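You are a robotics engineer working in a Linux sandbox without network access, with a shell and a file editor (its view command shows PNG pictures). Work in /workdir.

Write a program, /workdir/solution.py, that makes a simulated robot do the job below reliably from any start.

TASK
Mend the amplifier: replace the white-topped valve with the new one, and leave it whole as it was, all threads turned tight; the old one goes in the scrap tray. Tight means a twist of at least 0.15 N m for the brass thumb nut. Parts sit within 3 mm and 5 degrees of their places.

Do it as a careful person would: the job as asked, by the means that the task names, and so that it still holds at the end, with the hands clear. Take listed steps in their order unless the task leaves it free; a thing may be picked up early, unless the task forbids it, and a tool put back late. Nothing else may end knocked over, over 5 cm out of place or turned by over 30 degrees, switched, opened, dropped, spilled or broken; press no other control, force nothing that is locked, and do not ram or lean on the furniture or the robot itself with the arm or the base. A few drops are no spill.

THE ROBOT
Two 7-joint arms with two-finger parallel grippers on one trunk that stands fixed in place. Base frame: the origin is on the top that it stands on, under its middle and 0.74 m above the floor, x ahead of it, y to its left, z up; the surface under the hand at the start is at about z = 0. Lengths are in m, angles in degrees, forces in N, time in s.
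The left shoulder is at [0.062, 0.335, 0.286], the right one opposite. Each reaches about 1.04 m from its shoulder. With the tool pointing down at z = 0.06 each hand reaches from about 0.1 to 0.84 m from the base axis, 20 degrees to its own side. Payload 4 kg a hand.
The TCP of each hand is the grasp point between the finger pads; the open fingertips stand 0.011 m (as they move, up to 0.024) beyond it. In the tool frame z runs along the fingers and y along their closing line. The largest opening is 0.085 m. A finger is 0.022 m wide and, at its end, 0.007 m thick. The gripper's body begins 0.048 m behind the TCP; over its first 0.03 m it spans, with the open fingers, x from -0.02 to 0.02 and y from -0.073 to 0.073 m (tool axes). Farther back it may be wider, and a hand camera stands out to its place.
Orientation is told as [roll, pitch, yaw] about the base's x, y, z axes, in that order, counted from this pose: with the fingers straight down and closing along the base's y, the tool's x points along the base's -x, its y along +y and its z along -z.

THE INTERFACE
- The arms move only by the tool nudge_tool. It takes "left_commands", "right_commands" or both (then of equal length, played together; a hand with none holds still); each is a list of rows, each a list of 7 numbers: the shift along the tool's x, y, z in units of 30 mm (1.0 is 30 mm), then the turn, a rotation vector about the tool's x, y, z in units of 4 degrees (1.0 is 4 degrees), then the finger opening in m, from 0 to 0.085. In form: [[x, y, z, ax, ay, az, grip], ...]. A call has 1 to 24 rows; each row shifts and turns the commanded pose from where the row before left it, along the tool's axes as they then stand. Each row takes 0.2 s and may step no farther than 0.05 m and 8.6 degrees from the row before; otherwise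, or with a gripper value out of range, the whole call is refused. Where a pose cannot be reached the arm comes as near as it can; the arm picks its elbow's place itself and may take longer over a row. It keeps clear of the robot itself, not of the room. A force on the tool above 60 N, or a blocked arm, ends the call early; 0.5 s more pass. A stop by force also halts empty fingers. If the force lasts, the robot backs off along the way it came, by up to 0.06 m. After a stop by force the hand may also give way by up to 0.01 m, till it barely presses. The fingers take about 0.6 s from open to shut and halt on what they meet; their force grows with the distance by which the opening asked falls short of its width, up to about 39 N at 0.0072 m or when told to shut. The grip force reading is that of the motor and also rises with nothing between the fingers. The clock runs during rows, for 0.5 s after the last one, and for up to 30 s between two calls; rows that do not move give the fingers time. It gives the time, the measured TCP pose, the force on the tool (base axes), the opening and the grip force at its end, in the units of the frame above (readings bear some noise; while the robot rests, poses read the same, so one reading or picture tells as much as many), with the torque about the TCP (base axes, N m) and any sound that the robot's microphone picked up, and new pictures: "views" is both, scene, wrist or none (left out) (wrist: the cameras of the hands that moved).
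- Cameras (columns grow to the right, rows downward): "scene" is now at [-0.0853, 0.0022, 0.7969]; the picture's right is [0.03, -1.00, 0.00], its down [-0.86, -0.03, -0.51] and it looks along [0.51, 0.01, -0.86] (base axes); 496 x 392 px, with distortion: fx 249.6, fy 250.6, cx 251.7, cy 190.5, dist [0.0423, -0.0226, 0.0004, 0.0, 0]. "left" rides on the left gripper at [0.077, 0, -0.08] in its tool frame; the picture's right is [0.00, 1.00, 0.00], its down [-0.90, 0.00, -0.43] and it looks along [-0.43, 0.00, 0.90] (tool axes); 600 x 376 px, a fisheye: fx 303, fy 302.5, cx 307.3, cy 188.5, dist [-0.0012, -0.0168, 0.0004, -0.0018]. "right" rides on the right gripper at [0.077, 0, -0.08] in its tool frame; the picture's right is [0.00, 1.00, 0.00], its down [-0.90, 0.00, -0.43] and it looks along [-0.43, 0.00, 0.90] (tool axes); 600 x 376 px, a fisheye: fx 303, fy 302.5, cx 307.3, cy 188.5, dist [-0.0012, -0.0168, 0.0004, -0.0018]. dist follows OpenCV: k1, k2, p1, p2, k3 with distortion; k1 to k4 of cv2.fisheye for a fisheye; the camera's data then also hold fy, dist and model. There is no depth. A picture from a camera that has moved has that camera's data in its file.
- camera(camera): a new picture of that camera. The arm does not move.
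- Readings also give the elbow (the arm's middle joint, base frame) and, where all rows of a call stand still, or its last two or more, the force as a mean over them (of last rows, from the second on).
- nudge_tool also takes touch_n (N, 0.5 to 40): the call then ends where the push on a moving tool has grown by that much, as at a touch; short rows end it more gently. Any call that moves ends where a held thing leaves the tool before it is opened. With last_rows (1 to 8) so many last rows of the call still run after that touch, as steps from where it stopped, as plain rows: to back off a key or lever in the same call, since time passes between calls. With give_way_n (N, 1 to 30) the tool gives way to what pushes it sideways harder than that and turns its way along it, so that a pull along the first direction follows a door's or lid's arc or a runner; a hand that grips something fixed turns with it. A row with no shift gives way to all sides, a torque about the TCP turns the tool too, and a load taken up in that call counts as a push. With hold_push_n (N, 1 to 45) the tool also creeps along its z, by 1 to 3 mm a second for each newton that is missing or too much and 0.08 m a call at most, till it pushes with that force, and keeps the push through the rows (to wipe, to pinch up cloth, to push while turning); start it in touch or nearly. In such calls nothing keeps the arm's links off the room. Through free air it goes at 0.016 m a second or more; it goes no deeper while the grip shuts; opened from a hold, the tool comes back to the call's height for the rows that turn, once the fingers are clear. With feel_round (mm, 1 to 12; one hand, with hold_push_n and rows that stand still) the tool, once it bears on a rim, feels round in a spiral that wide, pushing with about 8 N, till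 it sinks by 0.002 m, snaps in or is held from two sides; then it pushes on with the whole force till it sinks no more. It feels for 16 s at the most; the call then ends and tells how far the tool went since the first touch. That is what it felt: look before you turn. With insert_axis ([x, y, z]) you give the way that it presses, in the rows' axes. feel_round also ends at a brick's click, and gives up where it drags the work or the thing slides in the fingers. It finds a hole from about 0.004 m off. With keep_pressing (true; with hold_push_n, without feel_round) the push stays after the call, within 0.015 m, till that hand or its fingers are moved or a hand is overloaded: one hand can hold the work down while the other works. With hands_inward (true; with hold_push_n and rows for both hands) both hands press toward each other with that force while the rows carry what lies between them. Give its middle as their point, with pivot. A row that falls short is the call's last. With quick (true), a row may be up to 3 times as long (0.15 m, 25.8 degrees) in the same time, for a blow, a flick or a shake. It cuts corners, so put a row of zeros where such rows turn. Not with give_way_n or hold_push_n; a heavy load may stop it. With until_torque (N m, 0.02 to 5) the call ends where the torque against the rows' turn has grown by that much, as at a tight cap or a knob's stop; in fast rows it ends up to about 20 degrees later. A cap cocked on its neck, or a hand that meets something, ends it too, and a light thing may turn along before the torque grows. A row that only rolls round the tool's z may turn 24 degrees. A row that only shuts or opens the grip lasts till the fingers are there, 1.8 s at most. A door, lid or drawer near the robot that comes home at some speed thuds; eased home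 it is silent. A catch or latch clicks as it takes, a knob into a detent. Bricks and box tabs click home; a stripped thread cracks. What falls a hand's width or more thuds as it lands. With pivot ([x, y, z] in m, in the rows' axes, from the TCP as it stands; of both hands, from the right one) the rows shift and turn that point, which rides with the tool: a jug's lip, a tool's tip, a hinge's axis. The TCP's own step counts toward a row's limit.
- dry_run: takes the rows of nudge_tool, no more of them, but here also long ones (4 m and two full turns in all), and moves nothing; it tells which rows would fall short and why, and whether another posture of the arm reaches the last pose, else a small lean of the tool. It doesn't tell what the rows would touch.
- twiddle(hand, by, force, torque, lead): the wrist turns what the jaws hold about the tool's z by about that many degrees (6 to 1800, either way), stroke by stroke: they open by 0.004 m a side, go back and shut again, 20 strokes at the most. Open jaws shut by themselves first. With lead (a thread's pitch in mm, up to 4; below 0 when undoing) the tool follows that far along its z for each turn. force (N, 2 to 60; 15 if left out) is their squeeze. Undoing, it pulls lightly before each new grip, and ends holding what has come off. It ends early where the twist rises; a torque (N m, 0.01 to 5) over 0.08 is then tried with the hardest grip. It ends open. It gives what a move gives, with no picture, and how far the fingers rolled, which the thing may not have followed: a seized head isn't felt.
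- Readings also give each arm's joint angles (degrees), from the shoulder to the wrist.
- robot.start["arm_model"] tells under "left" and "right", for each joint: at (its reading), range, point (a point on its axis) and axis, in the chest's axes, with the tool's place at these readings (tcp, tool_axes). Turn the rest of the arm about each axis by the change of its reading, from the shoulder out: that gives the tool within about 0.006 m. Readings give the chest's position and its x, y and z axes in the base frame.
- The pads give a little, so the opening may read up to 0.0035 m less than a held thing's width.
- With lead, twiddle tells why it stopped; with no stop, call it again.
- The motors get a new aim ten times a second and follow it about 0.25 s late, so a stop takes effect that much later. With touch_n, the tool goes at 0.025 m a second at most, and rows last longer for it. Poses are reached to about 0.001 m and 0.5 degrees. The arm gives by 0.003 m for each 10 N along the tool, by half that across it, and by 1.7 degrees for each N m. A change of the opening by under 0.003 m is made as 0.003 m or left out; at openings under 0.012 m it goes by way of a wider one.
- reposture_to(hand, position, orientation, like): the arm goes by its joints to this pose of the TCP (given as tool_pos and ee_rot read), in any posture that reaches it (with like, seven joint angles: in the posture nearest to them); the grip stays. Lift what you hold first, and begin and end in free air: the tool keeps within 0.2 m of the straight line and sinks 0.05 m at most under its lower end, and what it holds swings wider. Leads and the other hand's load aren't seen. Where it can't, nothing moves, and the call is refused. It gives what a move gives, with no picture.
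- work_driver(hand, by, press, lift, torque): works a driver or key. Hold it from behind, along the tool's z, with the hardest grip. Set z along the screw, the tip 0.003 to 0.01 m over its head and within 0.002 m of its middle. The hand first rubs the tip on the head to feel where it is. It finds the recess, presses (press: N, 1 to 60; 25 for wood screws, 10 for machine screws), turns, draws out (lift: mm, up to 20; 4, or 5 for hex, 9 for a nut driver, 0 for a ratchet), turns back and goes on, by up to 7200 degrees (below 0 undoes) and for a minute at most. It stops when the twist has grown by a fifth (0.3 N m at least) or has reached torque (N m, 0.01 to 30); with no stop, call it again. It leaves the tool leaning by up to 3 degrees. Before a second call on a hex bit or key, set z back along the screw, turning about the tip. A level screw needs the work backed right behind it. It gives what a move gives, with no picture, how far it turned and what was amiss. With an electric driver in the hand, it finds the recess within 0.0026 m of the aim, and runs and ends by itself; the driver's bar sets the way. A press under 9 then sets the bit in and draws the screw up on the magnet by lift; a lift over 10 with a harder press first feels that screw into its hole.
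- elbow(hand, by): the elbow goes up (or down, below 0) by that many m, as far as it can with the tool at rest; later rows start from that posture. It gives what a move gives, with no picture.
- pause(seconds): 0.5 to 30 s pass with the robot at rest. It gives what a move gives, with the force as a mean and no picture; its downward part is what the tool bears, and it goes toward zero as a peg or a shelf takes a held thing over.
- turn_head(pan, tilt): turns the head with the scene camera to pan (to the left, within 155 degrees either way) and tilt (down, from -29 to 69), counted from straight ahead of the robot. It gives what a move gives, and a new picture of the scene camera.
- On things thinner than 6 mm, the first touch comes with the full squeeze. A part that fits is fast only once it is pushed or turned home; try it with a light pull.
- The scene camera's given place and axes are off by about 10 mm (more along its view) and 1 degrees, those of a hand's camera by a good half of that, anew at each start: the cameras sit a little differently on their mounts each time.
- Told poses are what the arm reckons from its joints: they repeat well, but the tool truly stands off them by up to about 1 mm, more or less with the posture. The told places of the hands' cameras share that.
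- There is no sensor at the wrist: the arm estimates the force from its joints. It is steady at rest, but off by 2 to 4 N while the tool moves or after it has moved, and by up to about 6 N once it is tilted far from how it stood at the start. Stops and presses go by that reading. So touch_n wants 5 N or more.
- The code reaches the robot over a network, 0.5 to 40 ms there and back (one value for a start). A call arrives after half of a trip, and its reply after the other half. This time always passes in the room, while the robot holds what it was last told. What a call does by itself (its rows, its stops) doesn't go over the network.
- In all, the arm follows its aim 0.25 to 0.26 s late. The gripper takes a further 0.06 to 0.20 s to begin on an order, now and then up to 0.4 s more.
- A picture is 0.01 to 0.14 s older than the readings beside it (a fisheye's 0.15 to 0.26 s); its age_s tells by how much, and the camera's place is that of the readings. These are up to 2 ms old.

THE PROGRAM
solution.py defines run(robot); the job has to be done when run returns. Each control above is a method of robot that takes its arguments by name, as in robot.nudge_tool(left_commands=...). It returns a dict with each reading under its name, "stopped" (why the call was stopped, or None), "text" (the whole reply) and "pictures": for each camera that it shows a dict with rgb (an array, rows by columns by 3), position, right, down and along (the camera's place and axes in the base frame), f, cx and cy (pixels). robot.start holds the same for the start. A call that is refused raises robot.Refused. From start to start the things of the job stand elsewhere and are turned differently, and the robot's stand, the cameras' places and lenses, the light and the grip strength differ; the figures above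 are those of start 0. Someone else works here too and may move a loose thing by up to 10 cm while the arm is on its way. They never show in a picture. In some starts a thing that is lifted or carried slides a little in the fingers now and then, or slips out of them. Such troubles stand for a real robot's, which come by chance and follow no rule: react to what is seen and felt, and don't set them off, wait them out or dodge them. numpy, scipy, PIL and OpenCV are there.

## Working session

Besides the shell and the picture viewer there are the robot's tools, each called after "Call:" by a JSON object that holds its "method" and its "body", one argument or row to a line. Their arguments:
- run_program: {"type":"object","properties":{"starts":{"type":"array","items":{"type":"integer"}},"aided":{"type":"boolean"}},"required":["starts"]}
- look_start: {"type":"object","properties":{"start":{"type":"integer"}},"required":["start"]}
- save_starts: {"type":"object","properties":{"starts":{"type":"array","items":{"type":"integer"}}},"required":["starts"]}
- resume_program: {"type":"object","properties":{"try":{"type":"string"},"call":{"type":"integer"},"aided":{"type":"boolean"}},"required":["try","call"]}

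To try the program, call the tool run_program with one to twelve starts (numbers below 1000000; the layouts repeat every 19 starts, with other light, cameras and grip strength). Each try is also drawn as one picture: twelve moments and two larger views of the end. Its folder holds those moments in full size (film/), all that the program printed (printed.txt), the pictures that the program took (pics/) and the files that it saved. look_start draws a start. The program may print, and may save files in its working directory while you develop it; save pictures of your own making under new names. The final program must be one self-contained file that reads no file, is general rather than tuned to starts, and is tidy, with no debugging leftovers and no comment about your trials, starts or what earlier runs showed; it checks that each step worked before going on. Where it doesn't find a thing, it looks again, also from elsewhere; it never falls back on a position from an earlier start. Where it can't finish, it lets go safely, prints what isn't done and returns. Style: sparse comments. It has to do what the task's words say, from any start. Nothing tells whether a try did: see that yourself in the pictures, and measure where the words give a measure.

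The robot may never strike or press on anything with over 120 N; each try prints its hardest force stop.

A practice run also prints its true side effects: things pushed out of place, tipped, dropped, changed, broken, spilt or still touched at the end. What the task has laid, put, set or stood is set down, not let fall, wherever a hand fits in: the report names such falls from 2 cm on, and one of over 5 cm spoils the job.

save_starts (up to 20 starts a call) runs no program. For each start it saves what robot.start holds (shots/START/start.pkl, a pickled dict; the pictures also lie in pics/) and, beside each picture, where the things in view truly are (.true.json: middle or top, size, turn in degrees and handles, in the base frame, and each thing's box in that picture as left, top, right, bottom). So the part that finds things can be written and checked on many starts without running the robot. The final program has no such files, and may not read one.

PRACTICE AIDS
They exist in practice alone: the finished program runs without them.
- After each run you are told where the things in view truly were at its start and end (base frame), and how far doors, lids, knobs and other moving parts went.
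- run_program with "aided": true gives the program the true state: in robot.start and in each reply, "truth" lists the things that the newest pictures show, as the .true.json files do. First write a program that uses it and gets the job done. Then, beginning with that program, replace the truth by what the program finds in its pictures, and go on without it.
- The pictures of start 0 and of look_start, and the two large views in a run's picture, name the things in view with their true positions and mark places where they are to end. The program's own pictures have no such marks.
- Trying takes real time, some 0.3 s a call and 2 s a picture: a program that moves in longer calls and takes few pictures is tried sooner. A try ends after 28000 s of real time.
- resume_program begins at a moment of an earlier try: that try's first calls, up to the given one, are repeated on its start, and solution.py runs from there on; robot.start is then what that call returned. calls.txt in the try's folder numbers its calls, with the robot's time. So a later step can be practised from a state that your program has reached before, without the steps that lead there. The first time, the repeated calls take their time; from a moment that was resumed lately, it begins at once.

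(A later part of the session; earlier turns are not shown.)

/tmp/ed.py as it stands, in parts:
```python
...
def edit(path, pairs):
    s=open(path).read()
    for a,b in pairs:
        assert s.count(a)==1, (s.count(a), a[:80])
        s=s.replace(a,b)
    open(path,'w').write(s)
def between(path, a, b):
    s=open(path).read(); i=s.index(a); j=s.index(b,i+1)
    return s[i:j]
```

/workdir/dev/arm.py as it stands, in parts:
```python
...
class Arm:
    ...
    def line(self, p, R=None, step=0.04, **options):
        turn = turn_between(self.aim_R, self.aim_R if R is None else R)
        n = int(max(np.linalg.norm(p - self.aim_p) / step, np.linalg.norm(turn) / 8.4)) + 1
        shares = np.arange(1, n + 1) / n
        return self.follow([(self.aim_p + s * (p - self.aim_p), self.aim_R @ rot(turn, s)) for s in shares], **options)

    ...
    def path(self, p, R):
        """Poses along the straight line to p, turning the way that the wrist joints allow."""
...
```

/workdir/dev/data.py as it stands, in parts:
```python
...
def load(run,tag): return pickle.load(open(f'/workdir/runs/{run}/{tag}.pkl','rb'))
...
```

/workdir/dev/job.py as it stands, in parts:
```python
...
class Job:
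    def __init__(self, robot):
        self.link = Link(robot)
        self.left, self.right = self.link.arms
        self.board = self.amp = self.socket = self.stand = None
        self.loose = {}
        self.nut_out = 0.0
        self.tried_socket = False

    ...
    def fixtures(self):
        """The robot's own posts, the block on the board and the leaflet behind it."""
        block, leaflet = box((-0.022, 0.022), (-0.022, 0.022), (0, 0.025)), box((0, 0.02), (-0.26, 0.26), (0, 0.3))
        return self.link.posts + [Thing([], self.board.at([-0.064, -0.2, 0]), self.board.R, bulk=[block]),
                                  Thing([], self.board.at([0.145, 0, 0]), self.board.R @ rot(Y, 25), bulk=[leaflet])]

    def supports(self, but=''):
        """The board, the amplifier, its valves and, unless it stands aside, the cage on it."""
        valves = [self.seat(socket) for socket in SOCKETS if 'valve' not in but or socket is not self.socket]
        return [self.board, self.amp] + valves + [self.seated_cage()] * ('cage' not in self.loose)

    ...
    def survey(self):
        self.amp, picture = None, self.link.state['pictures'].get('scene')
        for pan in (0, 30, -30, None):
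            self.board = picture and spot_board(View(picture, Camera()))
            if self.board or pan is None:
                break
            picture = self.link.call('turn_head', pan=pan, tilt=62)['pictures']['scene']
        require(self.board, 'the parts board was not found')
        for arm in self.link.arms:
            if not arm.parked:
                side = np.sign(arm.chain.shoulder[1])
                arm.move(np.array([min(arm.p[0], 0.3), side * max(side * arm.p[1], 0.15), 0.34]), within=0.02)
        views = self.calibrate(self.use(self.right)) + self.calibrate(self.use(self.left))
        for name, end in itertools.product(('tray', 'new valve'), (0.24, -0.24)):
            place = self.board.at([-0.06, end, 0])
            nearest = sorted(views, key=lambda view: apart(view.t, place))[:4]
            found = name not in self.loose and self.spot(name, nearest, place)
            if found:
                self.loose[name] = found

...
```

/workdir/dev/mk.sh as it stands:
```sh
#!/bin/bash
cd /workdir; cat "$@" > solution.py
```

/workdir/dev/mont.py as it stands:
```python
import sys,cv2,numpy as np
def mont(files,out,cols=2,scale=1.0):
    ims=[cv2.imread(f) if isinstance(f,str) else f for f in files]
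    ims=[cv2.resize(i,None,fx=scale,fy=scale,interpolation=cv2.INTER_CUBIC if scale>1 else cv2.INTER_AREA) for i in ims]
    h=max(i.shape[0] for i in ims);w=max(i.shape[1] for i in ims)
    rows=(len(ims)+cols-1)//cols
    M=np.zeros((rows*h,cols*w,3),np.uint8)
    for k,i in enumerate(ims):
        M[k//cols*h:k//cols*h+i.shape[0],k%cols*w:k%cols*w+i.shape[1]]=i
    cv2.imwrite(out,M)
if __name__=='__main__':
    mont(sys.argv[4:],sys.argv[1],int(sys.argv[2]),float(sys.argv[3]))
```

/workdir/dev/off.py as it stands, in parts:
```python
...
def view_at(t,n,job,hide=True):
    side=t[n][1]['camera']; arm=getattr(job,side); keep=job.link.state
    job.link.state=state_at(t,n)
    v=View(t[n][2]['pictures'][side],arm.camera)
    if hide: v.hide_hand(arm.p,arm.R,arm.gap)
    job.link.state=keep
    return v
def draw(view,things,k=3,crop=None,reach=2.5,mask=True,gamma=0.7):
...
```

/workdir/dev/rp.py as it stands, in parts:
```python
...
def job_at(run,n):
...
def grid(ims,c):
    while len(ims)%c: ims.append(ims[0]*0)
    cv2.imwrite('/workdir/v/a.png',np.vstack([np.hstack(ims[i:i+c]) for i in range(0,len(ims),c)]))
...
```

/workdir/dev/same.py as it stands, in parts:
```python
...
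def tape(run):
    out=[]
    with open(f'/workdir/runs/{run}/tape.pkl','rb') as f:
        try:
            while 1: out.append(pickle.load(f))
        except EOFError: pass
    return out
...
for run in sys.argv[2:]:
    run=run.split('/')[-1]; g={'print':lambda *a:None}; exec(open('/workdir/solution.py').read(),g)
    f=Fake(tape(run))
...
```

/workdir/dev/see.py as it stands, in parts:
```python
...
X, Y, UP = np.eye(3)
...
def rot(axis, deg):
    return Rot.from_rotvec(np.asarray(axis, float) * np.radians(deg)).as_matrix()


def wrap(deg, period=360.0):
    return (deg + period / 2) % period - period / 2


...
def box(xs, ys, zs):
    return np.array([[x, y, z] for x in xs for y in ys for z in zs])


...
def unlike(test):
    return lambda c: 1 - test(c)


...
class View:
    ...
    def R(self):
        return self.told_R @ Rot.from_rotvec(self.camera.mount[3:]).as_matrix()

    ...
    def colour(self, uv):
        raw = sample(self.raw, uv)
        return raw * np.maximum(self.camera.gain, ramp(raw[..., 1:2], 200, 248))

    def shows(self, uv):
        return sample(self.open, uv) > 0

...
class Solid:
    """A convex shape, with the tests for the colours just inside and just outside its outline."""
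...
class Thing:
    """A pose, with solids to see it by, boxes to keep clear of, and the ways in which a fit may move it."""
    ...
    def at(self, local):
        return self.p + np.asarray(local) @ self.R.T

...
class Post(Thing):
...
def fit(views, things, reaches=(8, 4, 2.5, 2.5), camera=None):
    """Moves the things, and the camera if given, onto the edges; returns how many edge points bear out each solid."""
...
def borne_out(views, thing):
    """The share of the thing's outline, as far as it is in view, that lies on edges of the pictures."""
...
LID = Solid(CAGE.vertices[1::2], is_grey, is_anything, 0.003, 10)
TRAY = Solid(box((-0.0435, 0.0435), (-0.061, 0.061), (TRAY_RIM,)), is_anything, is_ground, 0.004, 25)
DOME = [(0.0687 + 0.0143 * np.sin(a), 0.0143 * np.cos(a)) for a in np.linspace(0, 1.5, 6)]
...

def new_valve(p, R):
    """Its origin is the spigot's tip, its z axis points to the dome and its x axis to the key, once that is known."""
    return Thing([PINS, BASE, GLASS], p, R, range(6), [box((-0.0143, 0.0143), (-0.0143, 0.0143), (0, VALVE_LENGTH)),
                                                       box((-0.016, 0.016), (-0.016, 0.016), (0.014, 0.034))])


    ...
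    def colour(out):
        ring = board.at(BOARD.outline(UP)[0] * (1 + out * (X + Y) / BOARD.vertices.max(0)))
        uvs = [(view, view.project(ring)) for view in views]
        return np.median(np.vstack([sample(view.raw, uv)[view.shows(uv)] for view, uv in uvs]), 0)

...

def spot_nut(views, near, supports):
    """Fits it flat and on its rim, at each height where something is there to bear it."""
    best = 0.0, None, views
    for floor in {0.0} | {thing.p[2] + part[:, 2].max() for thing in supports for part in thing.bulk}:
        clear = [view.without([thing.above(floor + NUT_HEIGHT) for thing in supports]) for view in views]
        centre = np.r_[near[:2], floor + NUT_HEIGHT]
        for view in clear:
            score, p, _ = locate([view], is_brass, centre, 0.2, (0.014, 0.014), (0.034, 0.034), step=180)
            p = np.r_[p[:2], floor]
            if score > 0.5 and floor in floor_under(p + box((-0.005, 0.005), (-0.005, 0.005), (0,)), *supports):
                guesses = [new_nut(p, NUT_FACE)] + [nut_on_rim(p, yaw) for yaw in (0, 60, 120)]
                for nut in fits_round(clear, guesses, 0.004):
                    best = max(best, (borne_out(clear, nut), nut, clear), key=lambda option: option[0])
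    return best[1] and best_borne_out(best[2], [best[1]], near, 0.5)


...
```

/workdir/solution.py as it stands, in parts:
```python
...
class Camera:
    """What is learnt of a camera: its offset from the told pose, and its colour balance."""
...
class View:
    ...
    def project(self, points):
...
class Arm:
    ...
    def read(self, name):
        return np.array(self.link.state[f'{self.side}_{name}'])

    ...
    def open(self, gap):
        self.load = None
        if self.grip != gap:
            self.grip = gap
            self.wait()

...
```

View /workdir/runs/109_start314/film.png

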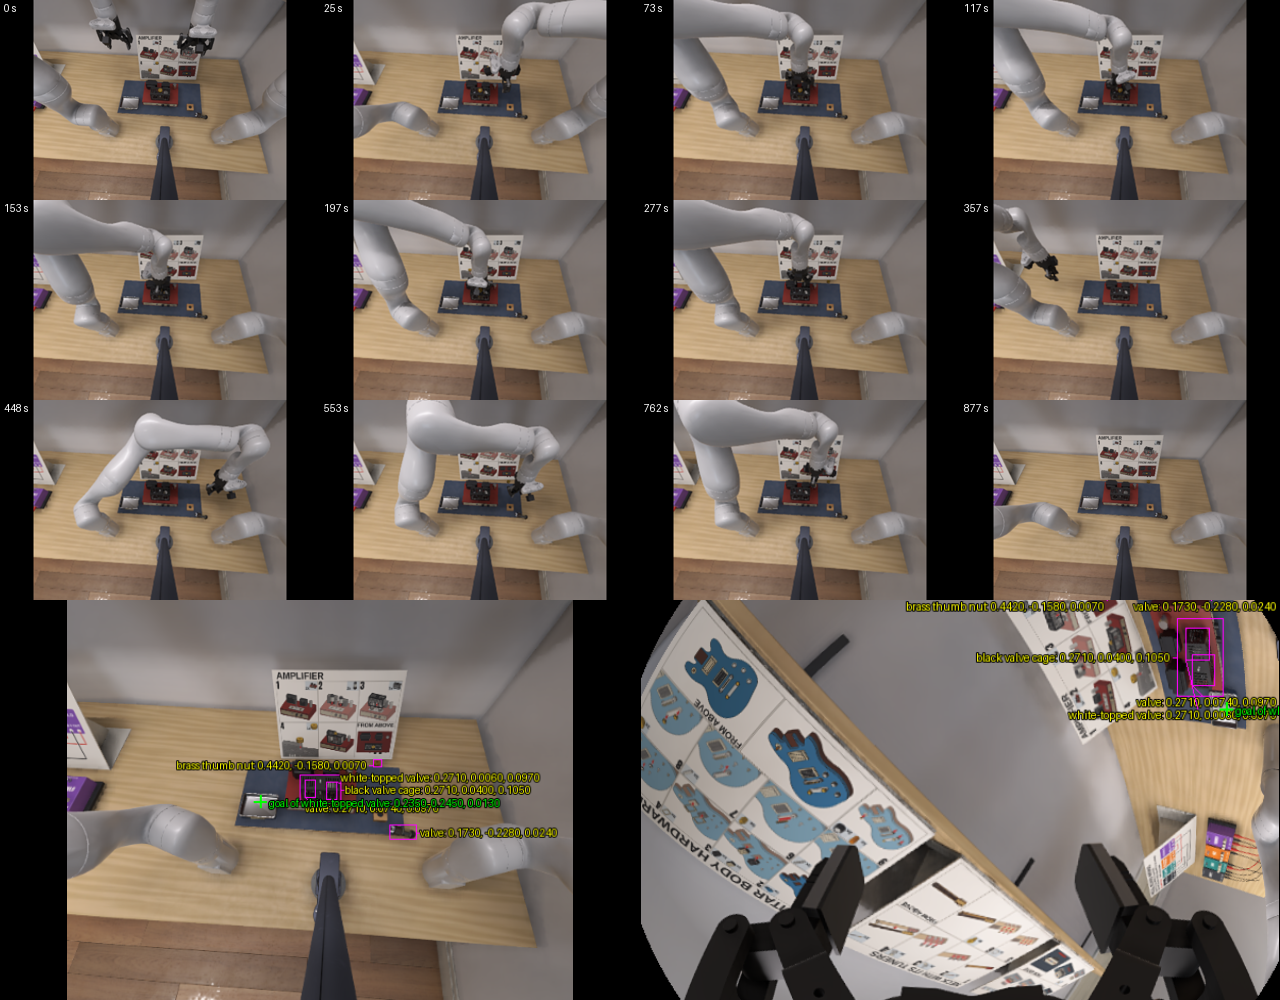

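```bash
cd /workdir && cp solution.py dev/hist/final_109.py && ls runs/109_start314 && ls runs/109_start314/pics | wc -l && ls runs/109_start314/pics | head -60 | tr '\n' ' ' && sed -n 95,170p runs/109_start314/calls.txt | cut -c1-200; cat dev/wrap.py dev/rp.py dev/build.sh
```

```text
calls.txt
film
film.png
pics
printed.txt
solution.py
290
000_left.json 000_left.png 000_right.json 000_right.png 000_scene.json 000_scene.png 009_right.json 009_right.png 013_right.json 013_right.png 016_right.json 016_right.png 020_right.json 020_right.png 023_right.json 023_right.png 027_right.json 027_right.png 030_right.json 030_right.png 038_left.json 038_left.png 042_left.json 042_left.png 046_left.json 046_left.png 049_left.json 049_left.png 053_left.json 053_left.png 056_left.json 056_left.png 060_left.json 060_left.png 064_left.json 064_left.png 067_left.json 067_left.png 071_left.json 071_left.png 137_left.json 137_left.png 141_left.json 141_left.png 144_left.json 144_left.png 147_left.json 147_left.png 151_left.json 151_left.png 154_left.json 154_left.png 157_left.json 157_left.png 160_left.json 160_left.png 164_left.json 164_left.png 167_left.json 167_left.png 95 210.0 s nudge_tool
96 210.8 s nudge_tool
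97 211.9 s nudge_tool
98 217.0 s nudge_tool
99 217.9 s nudge_tool
100 223.0 s nudge_tool
101 224.1 s nudge_tool
102 225.6 s nudge_tool
103 230.7 s nudge_tool
104 233.8 s nudge_tool
105 235.1 s nudge_tool
106 235.8 s nudge_tool
107 237.8 s nudge_tool
108 239.1 s nudge_tool
109 240.2 s nudge_tool
110 243.0 s nudge_tool
111 244.0 s pause
112 244.0 s camera
113 247.0 s nudge_tool
114 248.0 s pause
115 248.0 s camera
116 253.4 s nudge_tool
117 254.4 s pause
118 254.4 s camera
119 257.4 s nudge_tool
120 258.4 s pause
121 258.4 s camera
122 261.3 s nudge_tool
123 262.3 s pause
124 262.3 s camera
125 265.3 s nudge_tool
126 266.3 s pause
127 266.3 s camera
128 269.2 s nudge_tool
129 270.3 s pause
130 270.3 s camera
131 272.9 s nudge_tool
132 273.9 s pause
133 273.9 s camera
134 276.8 s nudge_tool
135 277.8 s pause
136 277.9 s camera
137 280.8 s nudge_tool
138 281.8 s pause
139 281.8 s camera
140 284.8 s nudge_tool
141 285.8 s pause
142 285.8 s camera
143 289.0 s nudge_tool
144 290.0 s pause
145 290.0 s camera
146 295.4 s nudge_tool
147 296.4 s pause
148 296.4 s camera
149 298.8 s nudge_tool
150 299.8 s pause
151 299.8 s camera
152 305.1 s nudge_tool
153 306.1 s pause
154 306.1 s camera
155 308.7 s nudge_tool
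156 309.7 s pause
157 309.7 s camera
158 315.1 s nudge_tool
159 316.1 s pause
160 316.1 s camera
161 319.1 s nudge_tool
162 320.1 s pause
163 320.1 s camera
164 325.5 s nudge_tool
165 326.5 s pause
166 326.5 s camera
167 330.5 s nudge_tool
168 331.5 s pause
169 331.6 s camera
170 336.9 s nudge_tool


# ======== dev wrapper
import pickle as _pk, sys as _sys, os as _os, time as _time, traceback as _tb
np.set_printoptions(precision=4, suppress=True, linewidth=200)
_log = open('log.txt', 'w', buffering=1)
def note(*a): print(*a, file=_log)
_F = lambda v, k=1, d=1: '[' + ','.join(f'{x * k:.{d}f}' for x in v) + ']'
class _Rec:
    def __init__(s, robot, replay=None, upto=0):
        s.robot, s.Refused, s.n, s.seen = robot, robot.Refused, 0, {}
        s.tape = []
        if replay:
            with open(replay, 'rb') as f:
                try:
                    while len(s.tape) <= upto: s.tape.append(_pk.load(f))
                except EOFError: pass
        s.start = s.tape[0] if s.tape else robot.start
        s.out = open('tape.pkl', 'wb'); _pk.dump(s.start, s.out)
        s.truth(s.start)
    def truth(s, r):
        for t in r.get('truth') or []:
            if 'centre' not in t or 'leaflet' in t['name']: continue
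            name = t['name']
            if name == 'valve' and 'good' in s.seen and np.linalg.norm(np.subtract(t['centre'], s.seen['good'][0])) < 0.012: name = 'good'
            elif name == 'valve' and 'good' not in s.seen and t['centre'][2] > 0.08: name = 'good'
            v = (t['centre'], t['yaw'], t['tilt'])
            if s.seen.get(name) != v: note('        T', name, _F(v[0], 1000, 0), v[1], v[2])
            s.seen[name] = v
    def __getattr__(s, name):
        def call(**kw):
            if name != 'dry_run': s.n += 1
            if s.n < len(s.tape) and name != 'dry_run':
                old, _, r = s.tape[s.n]
                if old != name: raise SystemExit(f'replay: call {s.n} is {name}, tape has {old}')
            else:
                r = getattr(s.robot, name)(**kw)
            if name == 'dry_run': return r
            _pk.dump((name, kw, r), s.out); s.out.flush()
            side = kw.get('hand') or kw.get('camera') or ('left' if 'left_commands' in kw else 'right')
            f = _sys._getframe(1); path = []
            while f:
                if f.f_code.co_name not in ('call', 'follow', 'line', 'run', '_run', '<module>', '<lambda>', 'attempt') and f.f_code.co_filename == call.__code__.co_filename: path.append(f.f_code.co_name)
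                f = f.f_back
            opts = {k: (_F(v, 1, 0) if k == 'like' else v) for k, v in kw.items() if 'commands' not in k and k not in ('hand', 'camera', 'position', 'orientation')}
            rows = len(kw.get(side + '_commands', []))
            line = f'{s.n} {r.get("clock", "")} {".".join(path[::-1][-4:])} {side[0].upper()}{rows or ""} {opts or ""}'
            if name != 'camera' and side + '_tool_pos' in r:
                g = lambda k: r[side + '_' + k]
                extra = [x for x in r['text'].split('\n') if not x.startswith(('left_', 'right_', 'chest', 'head', 'clock', 'hardest')) and 'joints allow' not in x]
                line += f' {_F(g("tool_pos"), 1000)} {_F(g("ee_rot"))} F{_F(g("ft_force"))} g{g("finger_gap") * 1000:.1f} q{_F(g("joint angles"), 1, 0)} ' + ' | '.join(extra)
            note(line); s.truth(r)
            return r
        return call
_run = run
def run(robot):
    rec = _Rec(robot, *globals().get('REPLAY', ()))
    try: globals().get('experiment', _run)(rec)
    except Exception:
        note(_tb.format_exc()); print(_tb.format_exc()[-300:])
    note('cpu', _time.process_time())
def restored(robot, name):
    d = _pk.load(open(f'/workdir/dev/snaps/{name}.pkl', 'rb')); job = Job(robot)
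    def thing(kind, pose):
        t = {'nut': lambda: new_nut(pose[0]), 'cage': lambda: new_cage(pose[0], 0), 'tray': lambda: new_tray(pose[0], 0), 'board': lambda: new_board(pose[0], 0),
             'amp': lambda: new_amplifier(pose[0], 0)}.get(kind, lambda: new_valve(*pose))()
        t.p, t.R = pose[0].copy(), pose[1].copy()
        return t
    job.board, job.amp = thing('board', d['board']), thing('amp', d['amp'])
    job.__dict__.update(d['plain']); job.loose = {k: thing(k, v) for k, v in d['loose'].items()}
    if job.socket is not None: job.socket = min(SOCKETS, key=lambda s: np.linalg.norm(s - job.socket))
    for arm, (mount, gain, load) in zip(job.link.arms, d['arms']):
        arm.camera.mount, arm.camera.gain, arm.grip = mount, gain, 0.0 if load else round(arm.gap, 3)
        arm.load = load and Load(load[0], thing(load[0], load[1]), load[2])
    return job
def next_case():
    q = open('/workdir/dev/cases.txt').read().split('\n'); open('/workdir/dev/cases.txt', 'w').write('\n'.join(q[1:]))
    print('case', q[0]); return eval(q[0])
# replay helpers: the job object of a run as it stood at a call, using that run's own solution
exec(open('/workdir/dev/off.py').read())
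import os,glob
note=lambda *a:None
def job_at(run,n):
    src=open(f'/workdir/runs/{run}/solution.py').read() if os.path.exists(f'/workdir/runs/{run}/solution.py') else open(f'/workdir/dev/hist/{run[:3]}.py').read()
    g={'note':lambda *a:None,'print':lambda *a:None}; exec(src.split('# ======== dev wrapper')[0],g)
    old=g['Job'](Fake(run,n))
    try:
        for st in ['survey','remove_nut','remove_cage','scrap_old_valve','fit_new_valve','square_new_valve','refit_cage','refit_nut','finish','withdraw']:
            if hasattr(old,st): old.attempt(getattr(old,st))
    except End: pass
    j=Job(Fake(run,n)); j.link.state=old.link.state
    j.board=new_board(old.board.p,old.board.yaw); j.amp=new_amplifier(old.amp.p,old.amp.yaw)
    for k in ('socket','stand','nut_out'): setattr(j,k,getattr(old,k,None))
    if j.socket is not None: j.socket=min(SOCKETS,key=lambda s:np.linalg.norm(s-j.socket))
    def conv(name,t):
        new={'nut':lambda:new_nut(t.p),'cage':lambda:new_cage(t.p,0),'tray':lambda:new_tray(t.p,0)}.get(name,lambda:new_valve(t.p,t.R))()
        new.p,new.R=t.p,t.R
        return new
    j.loose={k:conv(k,t) for k,t in old.loose.items()}
    for a,b in zip(j.link.arms,old.link.arms):
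        a.camera.mount,a.camera.gain=b.camera.mount,b.camera.gain
        if b.load: a.load=Load(b.load.name,conv(b.load.name,b.load.thing),b.load.width)
    return j
def look_at(run,n,j=None):
    t=tape(run); j=j or job_at(run,n-1); arm=getattr(j,t[n][1]['camera']); j.link.state=state_at(t,n)
    v=view_at(t,n,j)
    return j,(v.without([arm.carried]) if arm.load else v)
def grid(ims,c):
    while len(ims)%c: ims.append(ims[0]*0)
    cv2.imwrite('/workdir/v/a.png',np.vstack([np.hstack(ims[i:i+c]) for i in range(0,len(ims),c)]))
def snapjob(name):
    d=pickle.load(open(f'/workdir/dev/snaps/{name}.pkl','rb')); j=Job(Fake(name.rsplit('_',1)[0],1))
    j.board=new_board(d['board'][0],0); j.board.R=d['board'][1]; j.amp=new_amplifier(d['amp'][0],0); j.amp.R=d['amp'][1]
    for a,(m,g,_) in zip(j.link.arms,d['arms']): a.camera.mount,a.camera.gain=m,g
    for k,(p,R) in d['loose'].items():
        t={'nut':lambda:new_nut(p),'cage':lambda:new_cage(p,0),'tray':lambda:new_tray(p,0)}.get(k,lambda:new_valve(p,R))(); t.p,t.R=p,R; j.loose[k]=t
    return j
def wire(im,v,thing,k,boxes,col=(0,255,0)):
    for b in boxes:
        lo,hi=b.min(0),b.max(0)
        for i in range(3):
            for s in itertools.product((0,1),repeat=2):
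                a=np.zeros(3); o=[x for x in range(3) if x!=i]
                for x,ss in zip(o,s): a[x]=(lo,hi)[ss][x]
                pts=np.repeat(a[None],12,0); pts[:,i]=np.linspace(lo[i],hi[i],12)
                cv2.polylines(im,[np.round((v.project(thing.at(pts))+0.5)*k-0.5).astype(np.int32)],False,col,1)
#!/bin/bash
# builds the logged program and keeps a copy under the next run's number
cd /workdir; dev/mk.sh dev/see.py dev/arm.py dev/job.py "$@" dev/wrap.py
n=$(ls runs | sed 's/_.*//' | sort -n | tail -1); n=$(printf %03d $((10#$n+1)))
cp solution.py dev/hist/$n.py; python -m pyflakes solution.py 2>/dev/null; python -c "compile(open('solution.py').read(),'s','exec')" && echo built $n
```

```bash
cd /workdir && cat dev/off.py | head -60; cat > /tmp/a1.py <<'E'
import json,glob,cv2,numpy as np
exec(open('/workdir/solution.py').read())
run='/workdir/runs/109_start314/pics/'
ims=[]
for f in sorted(glob.glob(run+'*_left.json')):
    d=json.load(open(f)); n=int(f.split('/')[-1][:3])
    if n<130 or n>300: continue
    d['rgb']=cv2.imread(f[:-4]+'png')[...,::-1]
    v=View(d,Camera()); P=np.array([0.442,-0.158,0.007])
    uv=v.project(P[None])[0]; dist=np.linalg.norm(v.t-P)
    if 30<uv[0]<570 and 30<uv[1]<346: ims.append((dist,n,uv,d['rgb'][...,::-1].copy()))
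ims.sort(key=lambda x:x[0])
out=[]
for dist,n,uv,im in ims[:4]:
    cv2.circle(im,tuple(int(x) for x in uv),30,(0,255,0),1); cv2.putText(im,str(n),(10,20),0,0.6,(0,255,0)); out.append(im); print(n,dist)
cv2.imwrite('/workdir/v/a.png',np.vstack([np.hstack(out[:2]),np.hstack(out[2:4])]))
E
python /tmp/a1.py; cat runs/109_start314/pics/137_left.json | head -c 600
```

```text
import sys,pickle,cv2,numpy as np
sys.path.insert(0,'/workdir/dev')
from mont import mont
np.set_printoptions(precision=4,suppress=True,linewidth=200)
note=print
for _f in ('see','arm','job'): exec(compile(open(f'/workdir/dev/{_f}.py').read(),_f+'.py','exec'))
def tape(run):
    out=[]
    with open(f'/workdir/runs/{run}/tape.pkl','rb') as f:
        try:
            while 1: out.append(pickle.load(f))
        except EOFError: pass
    return out
class End(BaseException): pass
class Fake:
    class Refused(Exception): pass
    def __init__(s,run,upto=10**9):
        s.t=tape(run); s.start=s.t[0]; s.n=0; s.upto=upto
    def __getattr__(s,name):
        def call(**kw):
            s.n+=1
            if s.n>=len(s.t) or s.n>s.upto: raise End
            if s.t[s.n][0]!=name: print('mismatch',s.n,name,s.t[s.n][0]); raise End
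            return s.t[s.n][2]
        return call
def state_at(t,n):
    st=dict(t[0])
    for c in t[1:n+1]: st.update(c[2])
    return st
def view_at(t,n,job,hide=True):
    side=t[n][1]['camera']; arm=getattr(job,side); keep=job.link.state
    job.link.state=state_at(t,n)
    v=View(t[n][2]['pictures'][side],arm.camera)
    if hide: v.hide_hand(arm.p,arm.R,arm.gap)
    job.link.state=keep
    return v
def draw(view,things,k=3,crop=None,reach=2.5,mask=True,gamma=0.7):
    im=np.clip(view.raw*view.camera.gain,0,255); im=(255*(im/255)**gamma).astype(np.uint8)[...,::-1].copy()
    if mask: im[view.open==0]=im[view.open==0]//2+np.uint8([0,0,60])
    im=cv2.resize(im,None,fx=k,fy=k,interpolation=cv2.INTER_CUBIC)
    P=lambda q:tuple(int(x) for x in np.round((q+0.5)*k-0.5))
    for t in things:
        for s in t.solids:
            for q in view.project(t.at(s.outline((view.t-t.p)@t.R)[0])): cv2.circle(im,P(q),1,(0,0,255),-1)
            for q in edges(view,t,s,reach)[1]: cv2.circle(im,P(q),1,(0,255,0),-1)
    if crop is not None:
        c,r=crop; x,y=P(view.project(np.array(c))); r*=k
        im=cv2.copyMakeBorder(im,r,r,r,r,0)[max(y,0):max(y,0)+2*r,max(x,0):max(x,0)+2*r]
    return im
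258 0.28564049082719345
177 0.2860843581882798
255 0.3203813040737552
220 0.32111124240673977
{"position": [0.4088, -0.2256, 0.3207], "right": [-0.8501, -0.5266, -0.0001], "down": [-0.4753, 0.7672, 0.4306], "along": [-0.2267, 0.3662, -0.9025], "f": 303.0, "cx": 307.3, "cy": 188.5, "fy": 302.5, "dist": [-0.0012, -0.0168, 0.0004, -0.0018], "model": "fisheye", "age_s": 0.228}
```

View /workdir/v/a.png

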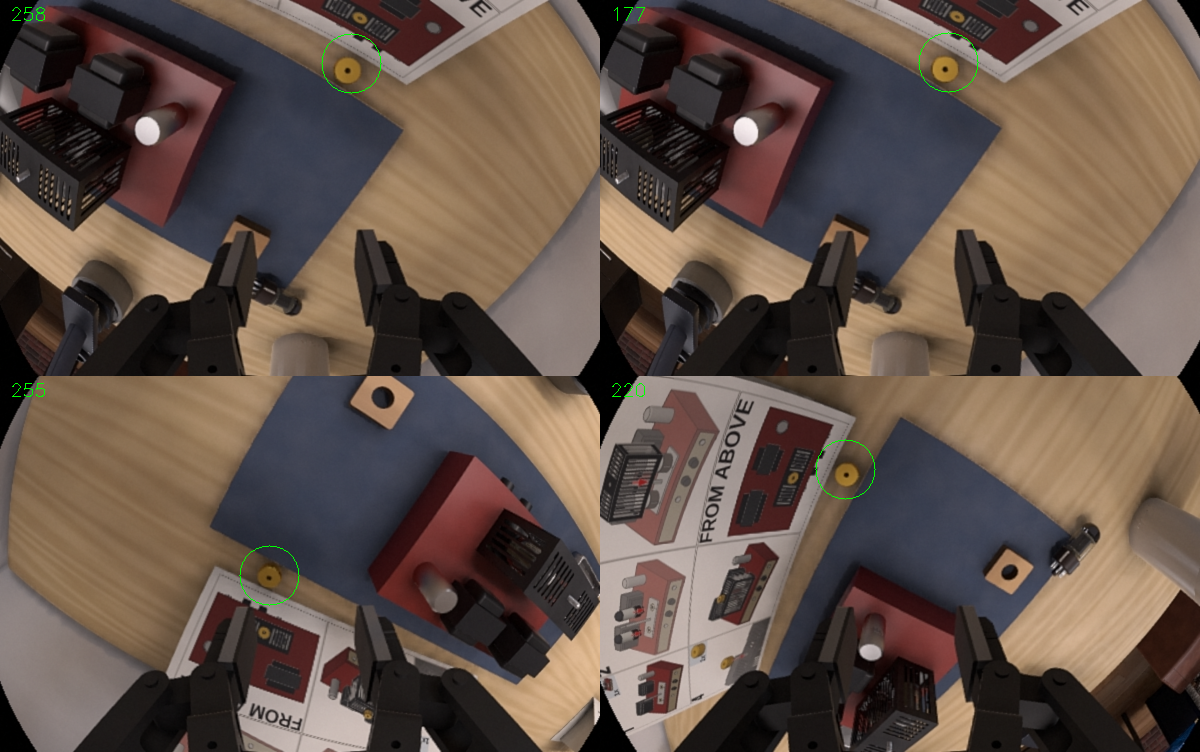

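```bash
cd /workdir && cat > /tmp/a2.py <<'E'
exec(open('/workdir/dev/rp.py').read())
import sys
ims=[]
for run in sorted(os.path.basename(x) for x in glob.glob('/workdir/runs/108_*'))[:8]:
    t=tape(run)
    cams=[n for n in range(1,len(t)) if t[n][0]=='camera'][:14]
    j=job_at(run,cams[-1]+1)
    views=[view_at(t,n,j) for n in cams]
    lf=[x for x in t[0]['truth'] if 'leaflet' in x['name']]
    print(run,j.board.p,round(j.board.yaw,1),lf and {k:lf[0][k] for k in ('centre','yaw','size','tilt') if k in lf[0]})
    xs=np.arange(0.10,0.26,0.001); ys=np.arange(-0.35,0.35,0.001)
    g=j.board.at(np.stack(np.meshgrid(xs,ys,[0.0],indexing='ij'),-1)[:,:,0])
    num=0;den=0
    for v in views:
        uv=v.project(g); s=v.shows(uv)[...,None]
        num=num+v.colour(uv)*s; den=den+s
    im=np.clip(num/np.maximum(den,1),0,255).astype(np.uint8)[::-1,::-1,::-1].copy()
    for x in (0.13,0.15,0.17,0.19): cv2.line(im,(0,int((0.259-x)*1000)),(20,int((0.259-x)*1000)),(0,255,0))
    ims.append(im)
grid(ims,2)
E
python /tmp/a2.py
```

```text
108_start192 [0.2954 0.04   0.    ] 0.1 {'centre': [0.553, 0.055, 0.133], 'yaw': -94.0, 'size': [0.42, 0.193, 0.265], 'tilt': 0}
108_start193 [ 0.2461 -0.0095  0.    ] 0.1 {'centre': [0.498, -0.012, 0.133], 'yaw': -91.0, 'size': [0.42, 0.193, 0.265], 'tilt': 0}
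108_start194 [ 0.3458 -0.0098  0.    ] 0.1 {'centre': [0.611, -0.092, 0.133], 'yaw': -90.0, 'size': [0.42, 0.193, 0.265], 'tilt': 0}
108_start195 [ 0.3441 -0.0088  0.    ] 0.2 {'centre': [0.603, -0.002, 0.133], 'yaw': -89.0, 'size': [0.42, 0.193, 0.265], 'tilt': 0}
108_start196 [ 0.2448 -0.0093  0.    ] -0.0 {'centre': [0.501, -0.007, 0.133], 'yaw': -91.0, 'size': [0.42, 0.193, 0.265], 'tilt': 0}
108_start197 [0.295  0.0402 0.    ] 0.1 {'centre': [0.563, 0.015, 0.133], 'yaw': -91.0, 'size': [0.42, 0.193, 0.265], 'tilt': 0}
108_start198 [0.2947 0.0408 0.    ] -0.0 {'centre': [0.552, 0.061, 0.133], 'yaw': -92.0, 'size': [0.42, 0.193, 0.265], 'tilt': 0}
108_start199 [ 0.2458 -0.0104  0.    ] 0.0 {'centre': [0.509, -0.087, 0.133], 'yaw': -90.0, 'size': [0.42, 0.193, 0.265], 'tilt': 0}
```

View /workdir/v/a.png

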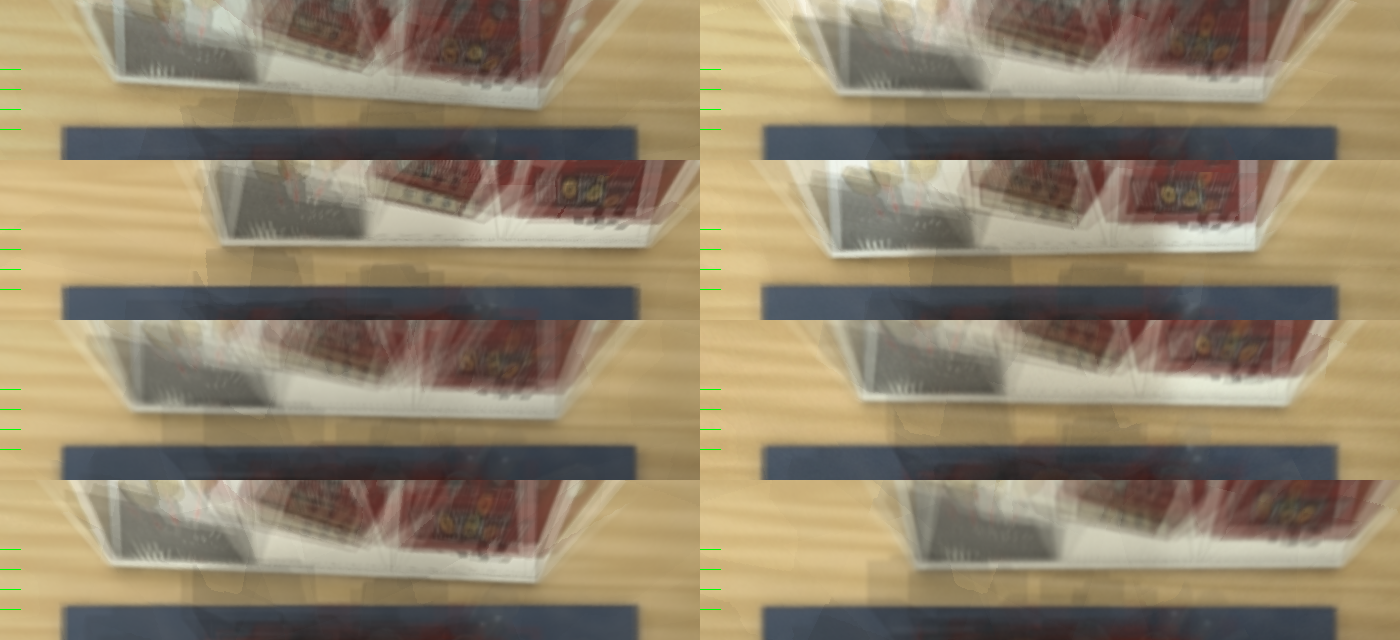

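```bash
cd /workdir && cat /tmp/ed.py; cat > /tmp/a3.py <<'E'
exec(open('/workdir/dev/rp.py').read())
import sys,time
LEAFLET = Solid(box((0,), (-0.21, 0.21), (0, 0.28)), unlike(is_wood), is_wood, 0.008)
ims=[]
for run in sorted(os.path.basename(x) for x in glob.glob('/workdir/runs/108_*'))[:12]:
    t=tape(run)
    cams=[n for n in range(1,len(t)) if t[n][0]=='camera'][:14]
    j=job_at(run,cams[-1]+1)
    views=[view_at(t,n,j) for n in cams]
    lf=[x for x in t[0]['truth'] if 'leaflet' in x['name']][0]
    foot=np.array(lf['centre'])*[1,1,0]-rot(UP,lf['yaw']+90)@X*0.0965
    th=Thing([LEAFLET],foot,rot(UP,lf['yaw']+90)@rot(Y,22),(0,1,4,5))
    fit(views,[th],(12,6,3,2.5))
    print(run,(th.p-foot)*1000,round(th.yaw-lf['yaw']-90,1),'lean',np.degrees(np.arccos(th.R[2,2])).round(1),borne_out(views,th))
    if len(ims)<4: ims.append(draw(views[2+len(ims)],[th],1))
grid(ims,2)
E
python /tmp/a3.py
```

```text
import re
def edit(path, pairs):
    s=open(path).read()
    for a,b in pairs:
        assert s.count(a)==1, (s.count(a), a[:80])
        s=s.replace(a,b)
    open(path,'w').write(s)
def between(path, a, b):
    s=open(path).read(); i=s.index(a); j=s.index(b,i+1)
    return s[i:j]
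108_start192 [2.4418 0.8932 0.    ] -0.0 lean 26.9 0.6764374295377678
108_start193 [ 5.1195 -0.7808  0.    ] 0.2 lean 25.8 0.7023090586145648
108_start194 [ 4.3317 -0.168   0.    ] -0.2 lean 26.1 0.5988614800759012
108_start195 [2.8856 0.9963 0.    ] 0.2 lean 26.9 0.6446759259259258
108_start196 [4.0386 0.4755 0.    ] -0.1 lean 26.0 0.6769446391030133
108_start197 [4.8041 0.3843 0.    ] 0.4 lean 25.7 0.6412130069419071
108_start198 [4.2401 1.0832 0.    ] -0.4 lean 26.0 0.6794347341018966
108_start199 [4.2525 0.3241 0.    ] 0.3 lean 25.9 0.6345933562428407
108_start200 [3.821  0.8393 0.    ] 0.2 lean 26.2 0.6154696132596684
108_start201 [3.7681 1.5123 0.    ] 0.3 lean 26.1 0.681764935572042
108_start202 [ 4.0659 -0.0411  0.    ] 0.4 lean 26.0 0.697261287934863
108_start203 [2.8111 0.5944 0.    ] -0.5 lean 27.3 0.6151315789473683
```

View /workdir/v/a.png

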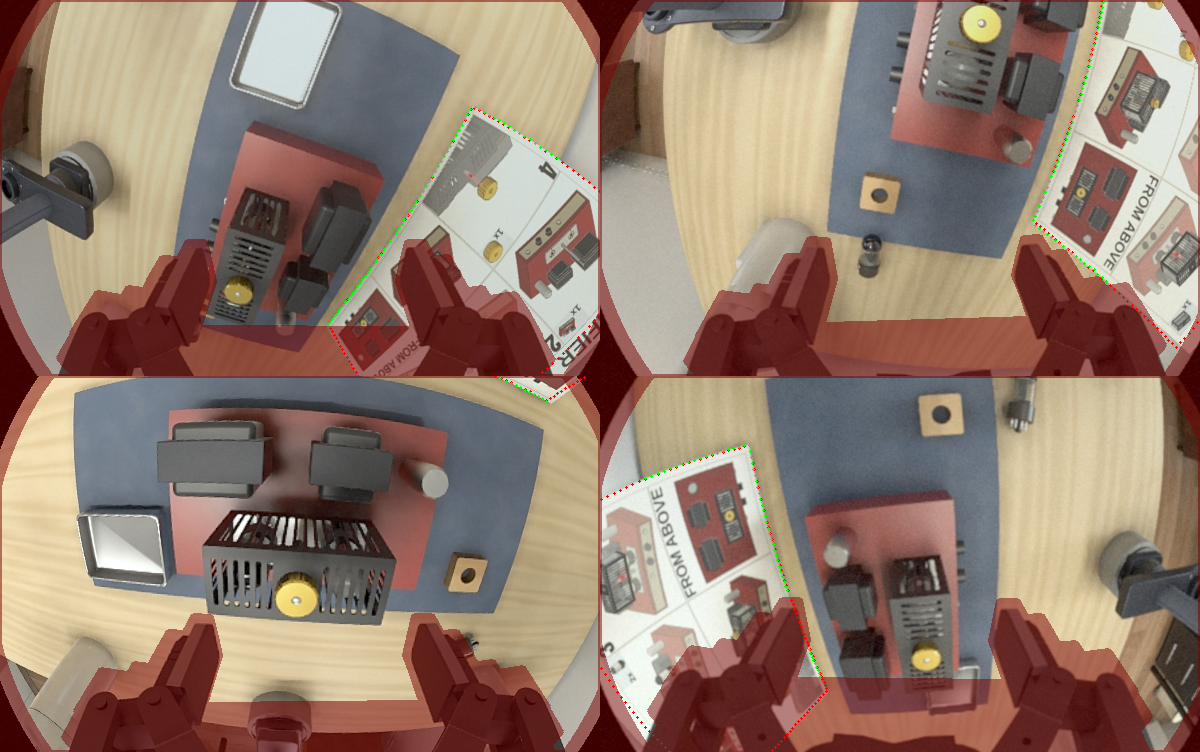

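```bash
cd /workdir && cat > /tmp/e1.py <<'E'
exec(open('/tmp/ed.py').read())
edit('/workdir/dev/see.py',[
("""TRAY = Solid(""","""LEAFLET = Solid(box((0,), (-0.21, 0.21), (0, 0.297)), unlike(is_wood), is_wood, 0.008)
TRAY = Solid("""),
("""def new_valve(p, R):""",'''def new_leaflet(p, yaw, half_width=0.212):
    """Its origin is the middle of its foot, and it leans back along its x axis."""
    return Thing([LEAFLET], p, rot(UP, yaw) @ rot(Y, 27), bulk=[box((-0.002, 0.02), (-half_width, half_width), (0, 0.3))])


def new_valve(p, R):'''),
("""def spot_nut(views, near, supports):""",'''def spot_leaflet(views, board):
    """Where it is not seen, all the room behind the board is left to it."""
    options = [new_leaflet(board.at([0.165, y, 0]), board.yaw) for y in np.linspace(-0.12, 0.12, 7)]
    for option in options:
        fit(views, [option], (20, 12, 6, 3))
    leaflet = max(options, key=lambda option: borne_out(views, option))
    return leaflet if borne_out(views, leaflet) > 0.45 else new_leaflet(board.at([0.145, 0, 0]), board.yaw, 0.3)


def spot_nut(views, near, supports):'''),
])
edit('/workdir/dev/job.py',[
("self.board = self.amp = self.socket = self.stand = None","self.board = self.amp = self.leaflet = self.socket = self.stand = None"),
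(between('/workdir/dev/job.py',"        block, leaflet = box(","    def supports("),
"""        block = box((-0.022, 0.022), (-0.022, 0.022), (0, 0.025))
        return self.link.posts + [Thing([], self.board.at([-0.064, -0.2, 0]), self.board.R, bulk=[block]), self.leaflet]

"""),
("""        for name, end in itertools.product(('tray', 'new valve')""","""        self.leaflet = spot_leaflet(views, self.board)
        for name, end in itertools.product(('tray', 'new valve')"""),
])
edit('/workdir/dev/rp.py',[("    for k in ('socket','stand','nut_out')","    j.leaflet=new_leaflet(old.leaflet.p,old.leaflet.yaw) if getattr(old,'leaflet',None) else new_leaflet(j.board.at([0.145,0,0]),j.board.yaw,0.3)\n    for k in ('socket','stand','nut_out')")])
edit('/workdir/dev/wrap.py',[("    job.__dict__.update(d['plain'])","    job.leaflet = new_leaflet(job.board.at([0.155, 0, 0]), job.board.yaw, 0.3)\n    job.__dict__.update(d['plain'])")])
E
python /tmp/e1.py; cat > /tmp/a4.py <<'E'
exec(open('/workdir/dev/rp.py').read())
import sys,time
for run in sorted(os.path.basename(x) for p in sys.argv[1:] for x in glob.glob(f'/workdir/runs/{p}_*')):
    t=tape(run)
    cams=[n for n in range(1,len(t)) if t[n][0]=='camera'][:14]
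    j=job_at(run,cams[-1]+1)
    views=[view_at(t,n,j) for n in cams]
    lf=[x for x in t[0]['truth'] if 'leaflet' in x['name']]
    t0=time.process_time(); th=spot_leaflet(views,j.board); dt=time.process_time()-t0
    if not lf: print(run,'no truth',th.p,borne_out(views,th)); continue
    lf=lf[0]; foot=np.array(lf['centre'])*[1,1,0]-rot(UP,lf['yaw']+90)@X*0.0965
    print(run,((th.p-foot)*1000).round(1),round(th.yaw-lf['yaw']-90,1),round(borne_out(views,th),2),(foot-j.board.p).round(3),round(dt,1))
E
python /tmp/a4.py 108 102 101 2>&1 | tail -40
```

```text
numpy/_core/fromnumeric.py:3860: RuntimeWarning: Mean of empty slice.
  return _methods._mean(a, axis=axis, dtype=dtype,
numpy/_core/_methods.py:136: RuntimeWarning: invalid value encountered in divide
  ret = um.true_divide(
101_start169 [3.7 0.2 0. ] 0.1 0.63 [0.154 0.006 0.   ] 1.1
101_start170 [ 2.4 -0.4  0. ] 0.3 0.65 [ 0.148 -0.026  0.   ] 1.1
101_start171 [ 3. -1.  0.] -0.3 0.63 [ 0.159 -0.027  0.   ] 1.1
Traceback (most recent call last):
  File "/tmp/a4.py", line 6, in <module>
    j=job_at(run,cams[-1]+1)
  File "<string>", line 14, in job_at
AttributeError: 'NoneType' object has no attribute 'p'
```

```bash
cd /workdir && python /tmp/a4.py 108 102 100 2>&1 | grep -v -i -E "warn|ret|_methods" | tail -40
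```

```text
Still running in the background as job /tmp/bash_jobs.1000/85271be55e06 (pid 16714).
```

```bash
cat /tmp/bash_jobs.1000/85271be55e06/stdout; cd /workdir; dev/build.sh
```

```text
100_start157 [ 3.1 -0.   0. ] 0.1 0.62 [0.162 0.005 0.   ] 1.1
100_start158 [ 3.8 -0.3  0. ] -0.3 0.64 [0.158 0.006 0.   ] 1.1
100_start159 [ 3.7 -0.2  0. ] 0.4 0.68 [ 0.172 -0.024  0.   ] 1.0
100_start160 [3.5 0.4 0. ] -0.4 0.67 [0.161 0.025 0.   ] 1.0
100_start161 [ 4.5 -0.6  0. ] 0.4 0.65 [ 0.167 -0.078  0.   ] 0.9
100_start162 [ 3.6 -0.1  0. ] 0.0 0.61 [ 0.158 -0.046  0.   ] 0.9
100_start163 [3.8 1.4 0. ] 0.1 0.69 [0.163 0.009 0.   ] 0.9
100_start164 [ 4.8 -1.5  0. ] 0.7 0.55 [0.165 0.032 0.   ] 0.8
100_start165 [4.2 1.2 0. ] -0.4 0.64 [ 0.154 -0.034  0.   ] 1.0
100_start166 [3.1 1.7 0. ] 0.1 0.61 [0.147 0.063 0.   ] 0.9
100_start167 [ 4.  -0.5  0. ] 0.0 0.61 [0.161 0.055 0.   ] 1.0
100_start168 [3.7 0.3 0. ] -0.2 0.69 [0.16  0.018 0.   ] 1.0
102_start172 [ 2.9 -0.3  0. ] -0.3 0.67 [ 0.167 -0.007  0.   ] 1.0
102_start180 [ 4.1 -0.6  0. ] 0.2 0.59 [ 0.166 -0.076  0.   ] 1.0
102_start181 [3.5 0.2 0. ] -0.2 0.63 [ 0.157 -0.045  0.   ] 1.0
102_start182 [4.8 0.8 0. ] 0.2 0.66 [0.163 0.011 0.   ] 1.0
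102_start183 [4.2 0.1 0. ] 0.3 0.61 [0.165 0.031 0.   ] 1.0
102_start185 [3.3 0.1 0. ] 0.1 0.65 [0.148 0.065 0.   ] 0.9
102_start186 [3.2 0.7 0. ] 0.2 0.64 [0.162 0.053 0.   ] 1.0
102_start187 [3.1 0.6 0. ] 0.1 0.65 [0.161 0.018 0.   ] 0.9
102_start188 [ 3.5 -0.4  0. ] 0.0 0.65 [0.154 0.006 0.   ] 1.0
102_start189 [ 3.1 -0.8  0. ] 0.4 0.66 [ 0.149 -0.023  0.   ] 1.0
102_start190 [3.1 0.1 0. ] -0.3 0.63 [ 0.159 -0.028  0.   ] 1.0
102_start191 [3.6 0.5 0. ] -0.5 0.65 [ 0.164 -0.006  0.   ] 1.0
108_start192 [2.4 0.9 0. ] 0.3 0.67 [0.161 0.022 0.   ] 0.9
108_start193 [ 5.1 -0.6  0. ] 0.2 0.68 [ 0.155 -0.001  0.   ] 1.0
108_start194 [ 4.3 -0.6  0. ] -0.2 0.59 [ 0.169 -0.082  0.   ] 1.0
108_start195 [2.9 0.9 0. ] 0.1 0.64 [0.162 0.005 0.   ] 0.9
108_start196 [4.  0.5 0. ] -0.0 0.66 [0.16  0.004 0.   ] 0.9
108_start197 [4.7 0.4 0. ] 0.4 0.62 [ 0.171 -0.024  0.   ] 1.0
108_start198 [4.1 1.2 0. ] -0.3 0.67 [0.161 0.024 0.   ] 0.9
108_start199 [4.2 0.3 0. ] 0.3 0.61 [ 0.167 -0.077  0.   ] 0.9
108_start200 [3.7 0.8 0. ] 0.0 0.61 [ 0.158 -0.046  0.   ] 1.0
108_start201 [3.8 1.3 0. ] 0.1 0.66 [0.163 0.009 0.   ] 0.9
108_start202 [ 4. -0.  0.] 0.4 0.69 [0.165 0.034 0.   ] 1.0
108_start203 [2.8 0.4 0. ] -0.6 0.62 [ 0.154 -0.034  0.   ] 0.9
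built 110
```

```bash
cd /workdir; sed -i 's/bulk=\[box((-0.002, 0.02), (-half_width/bulk=[box((-0.003, 0.02), (-half_width/' dev/see.py; dev/build.sh
```

```text
built 110
```

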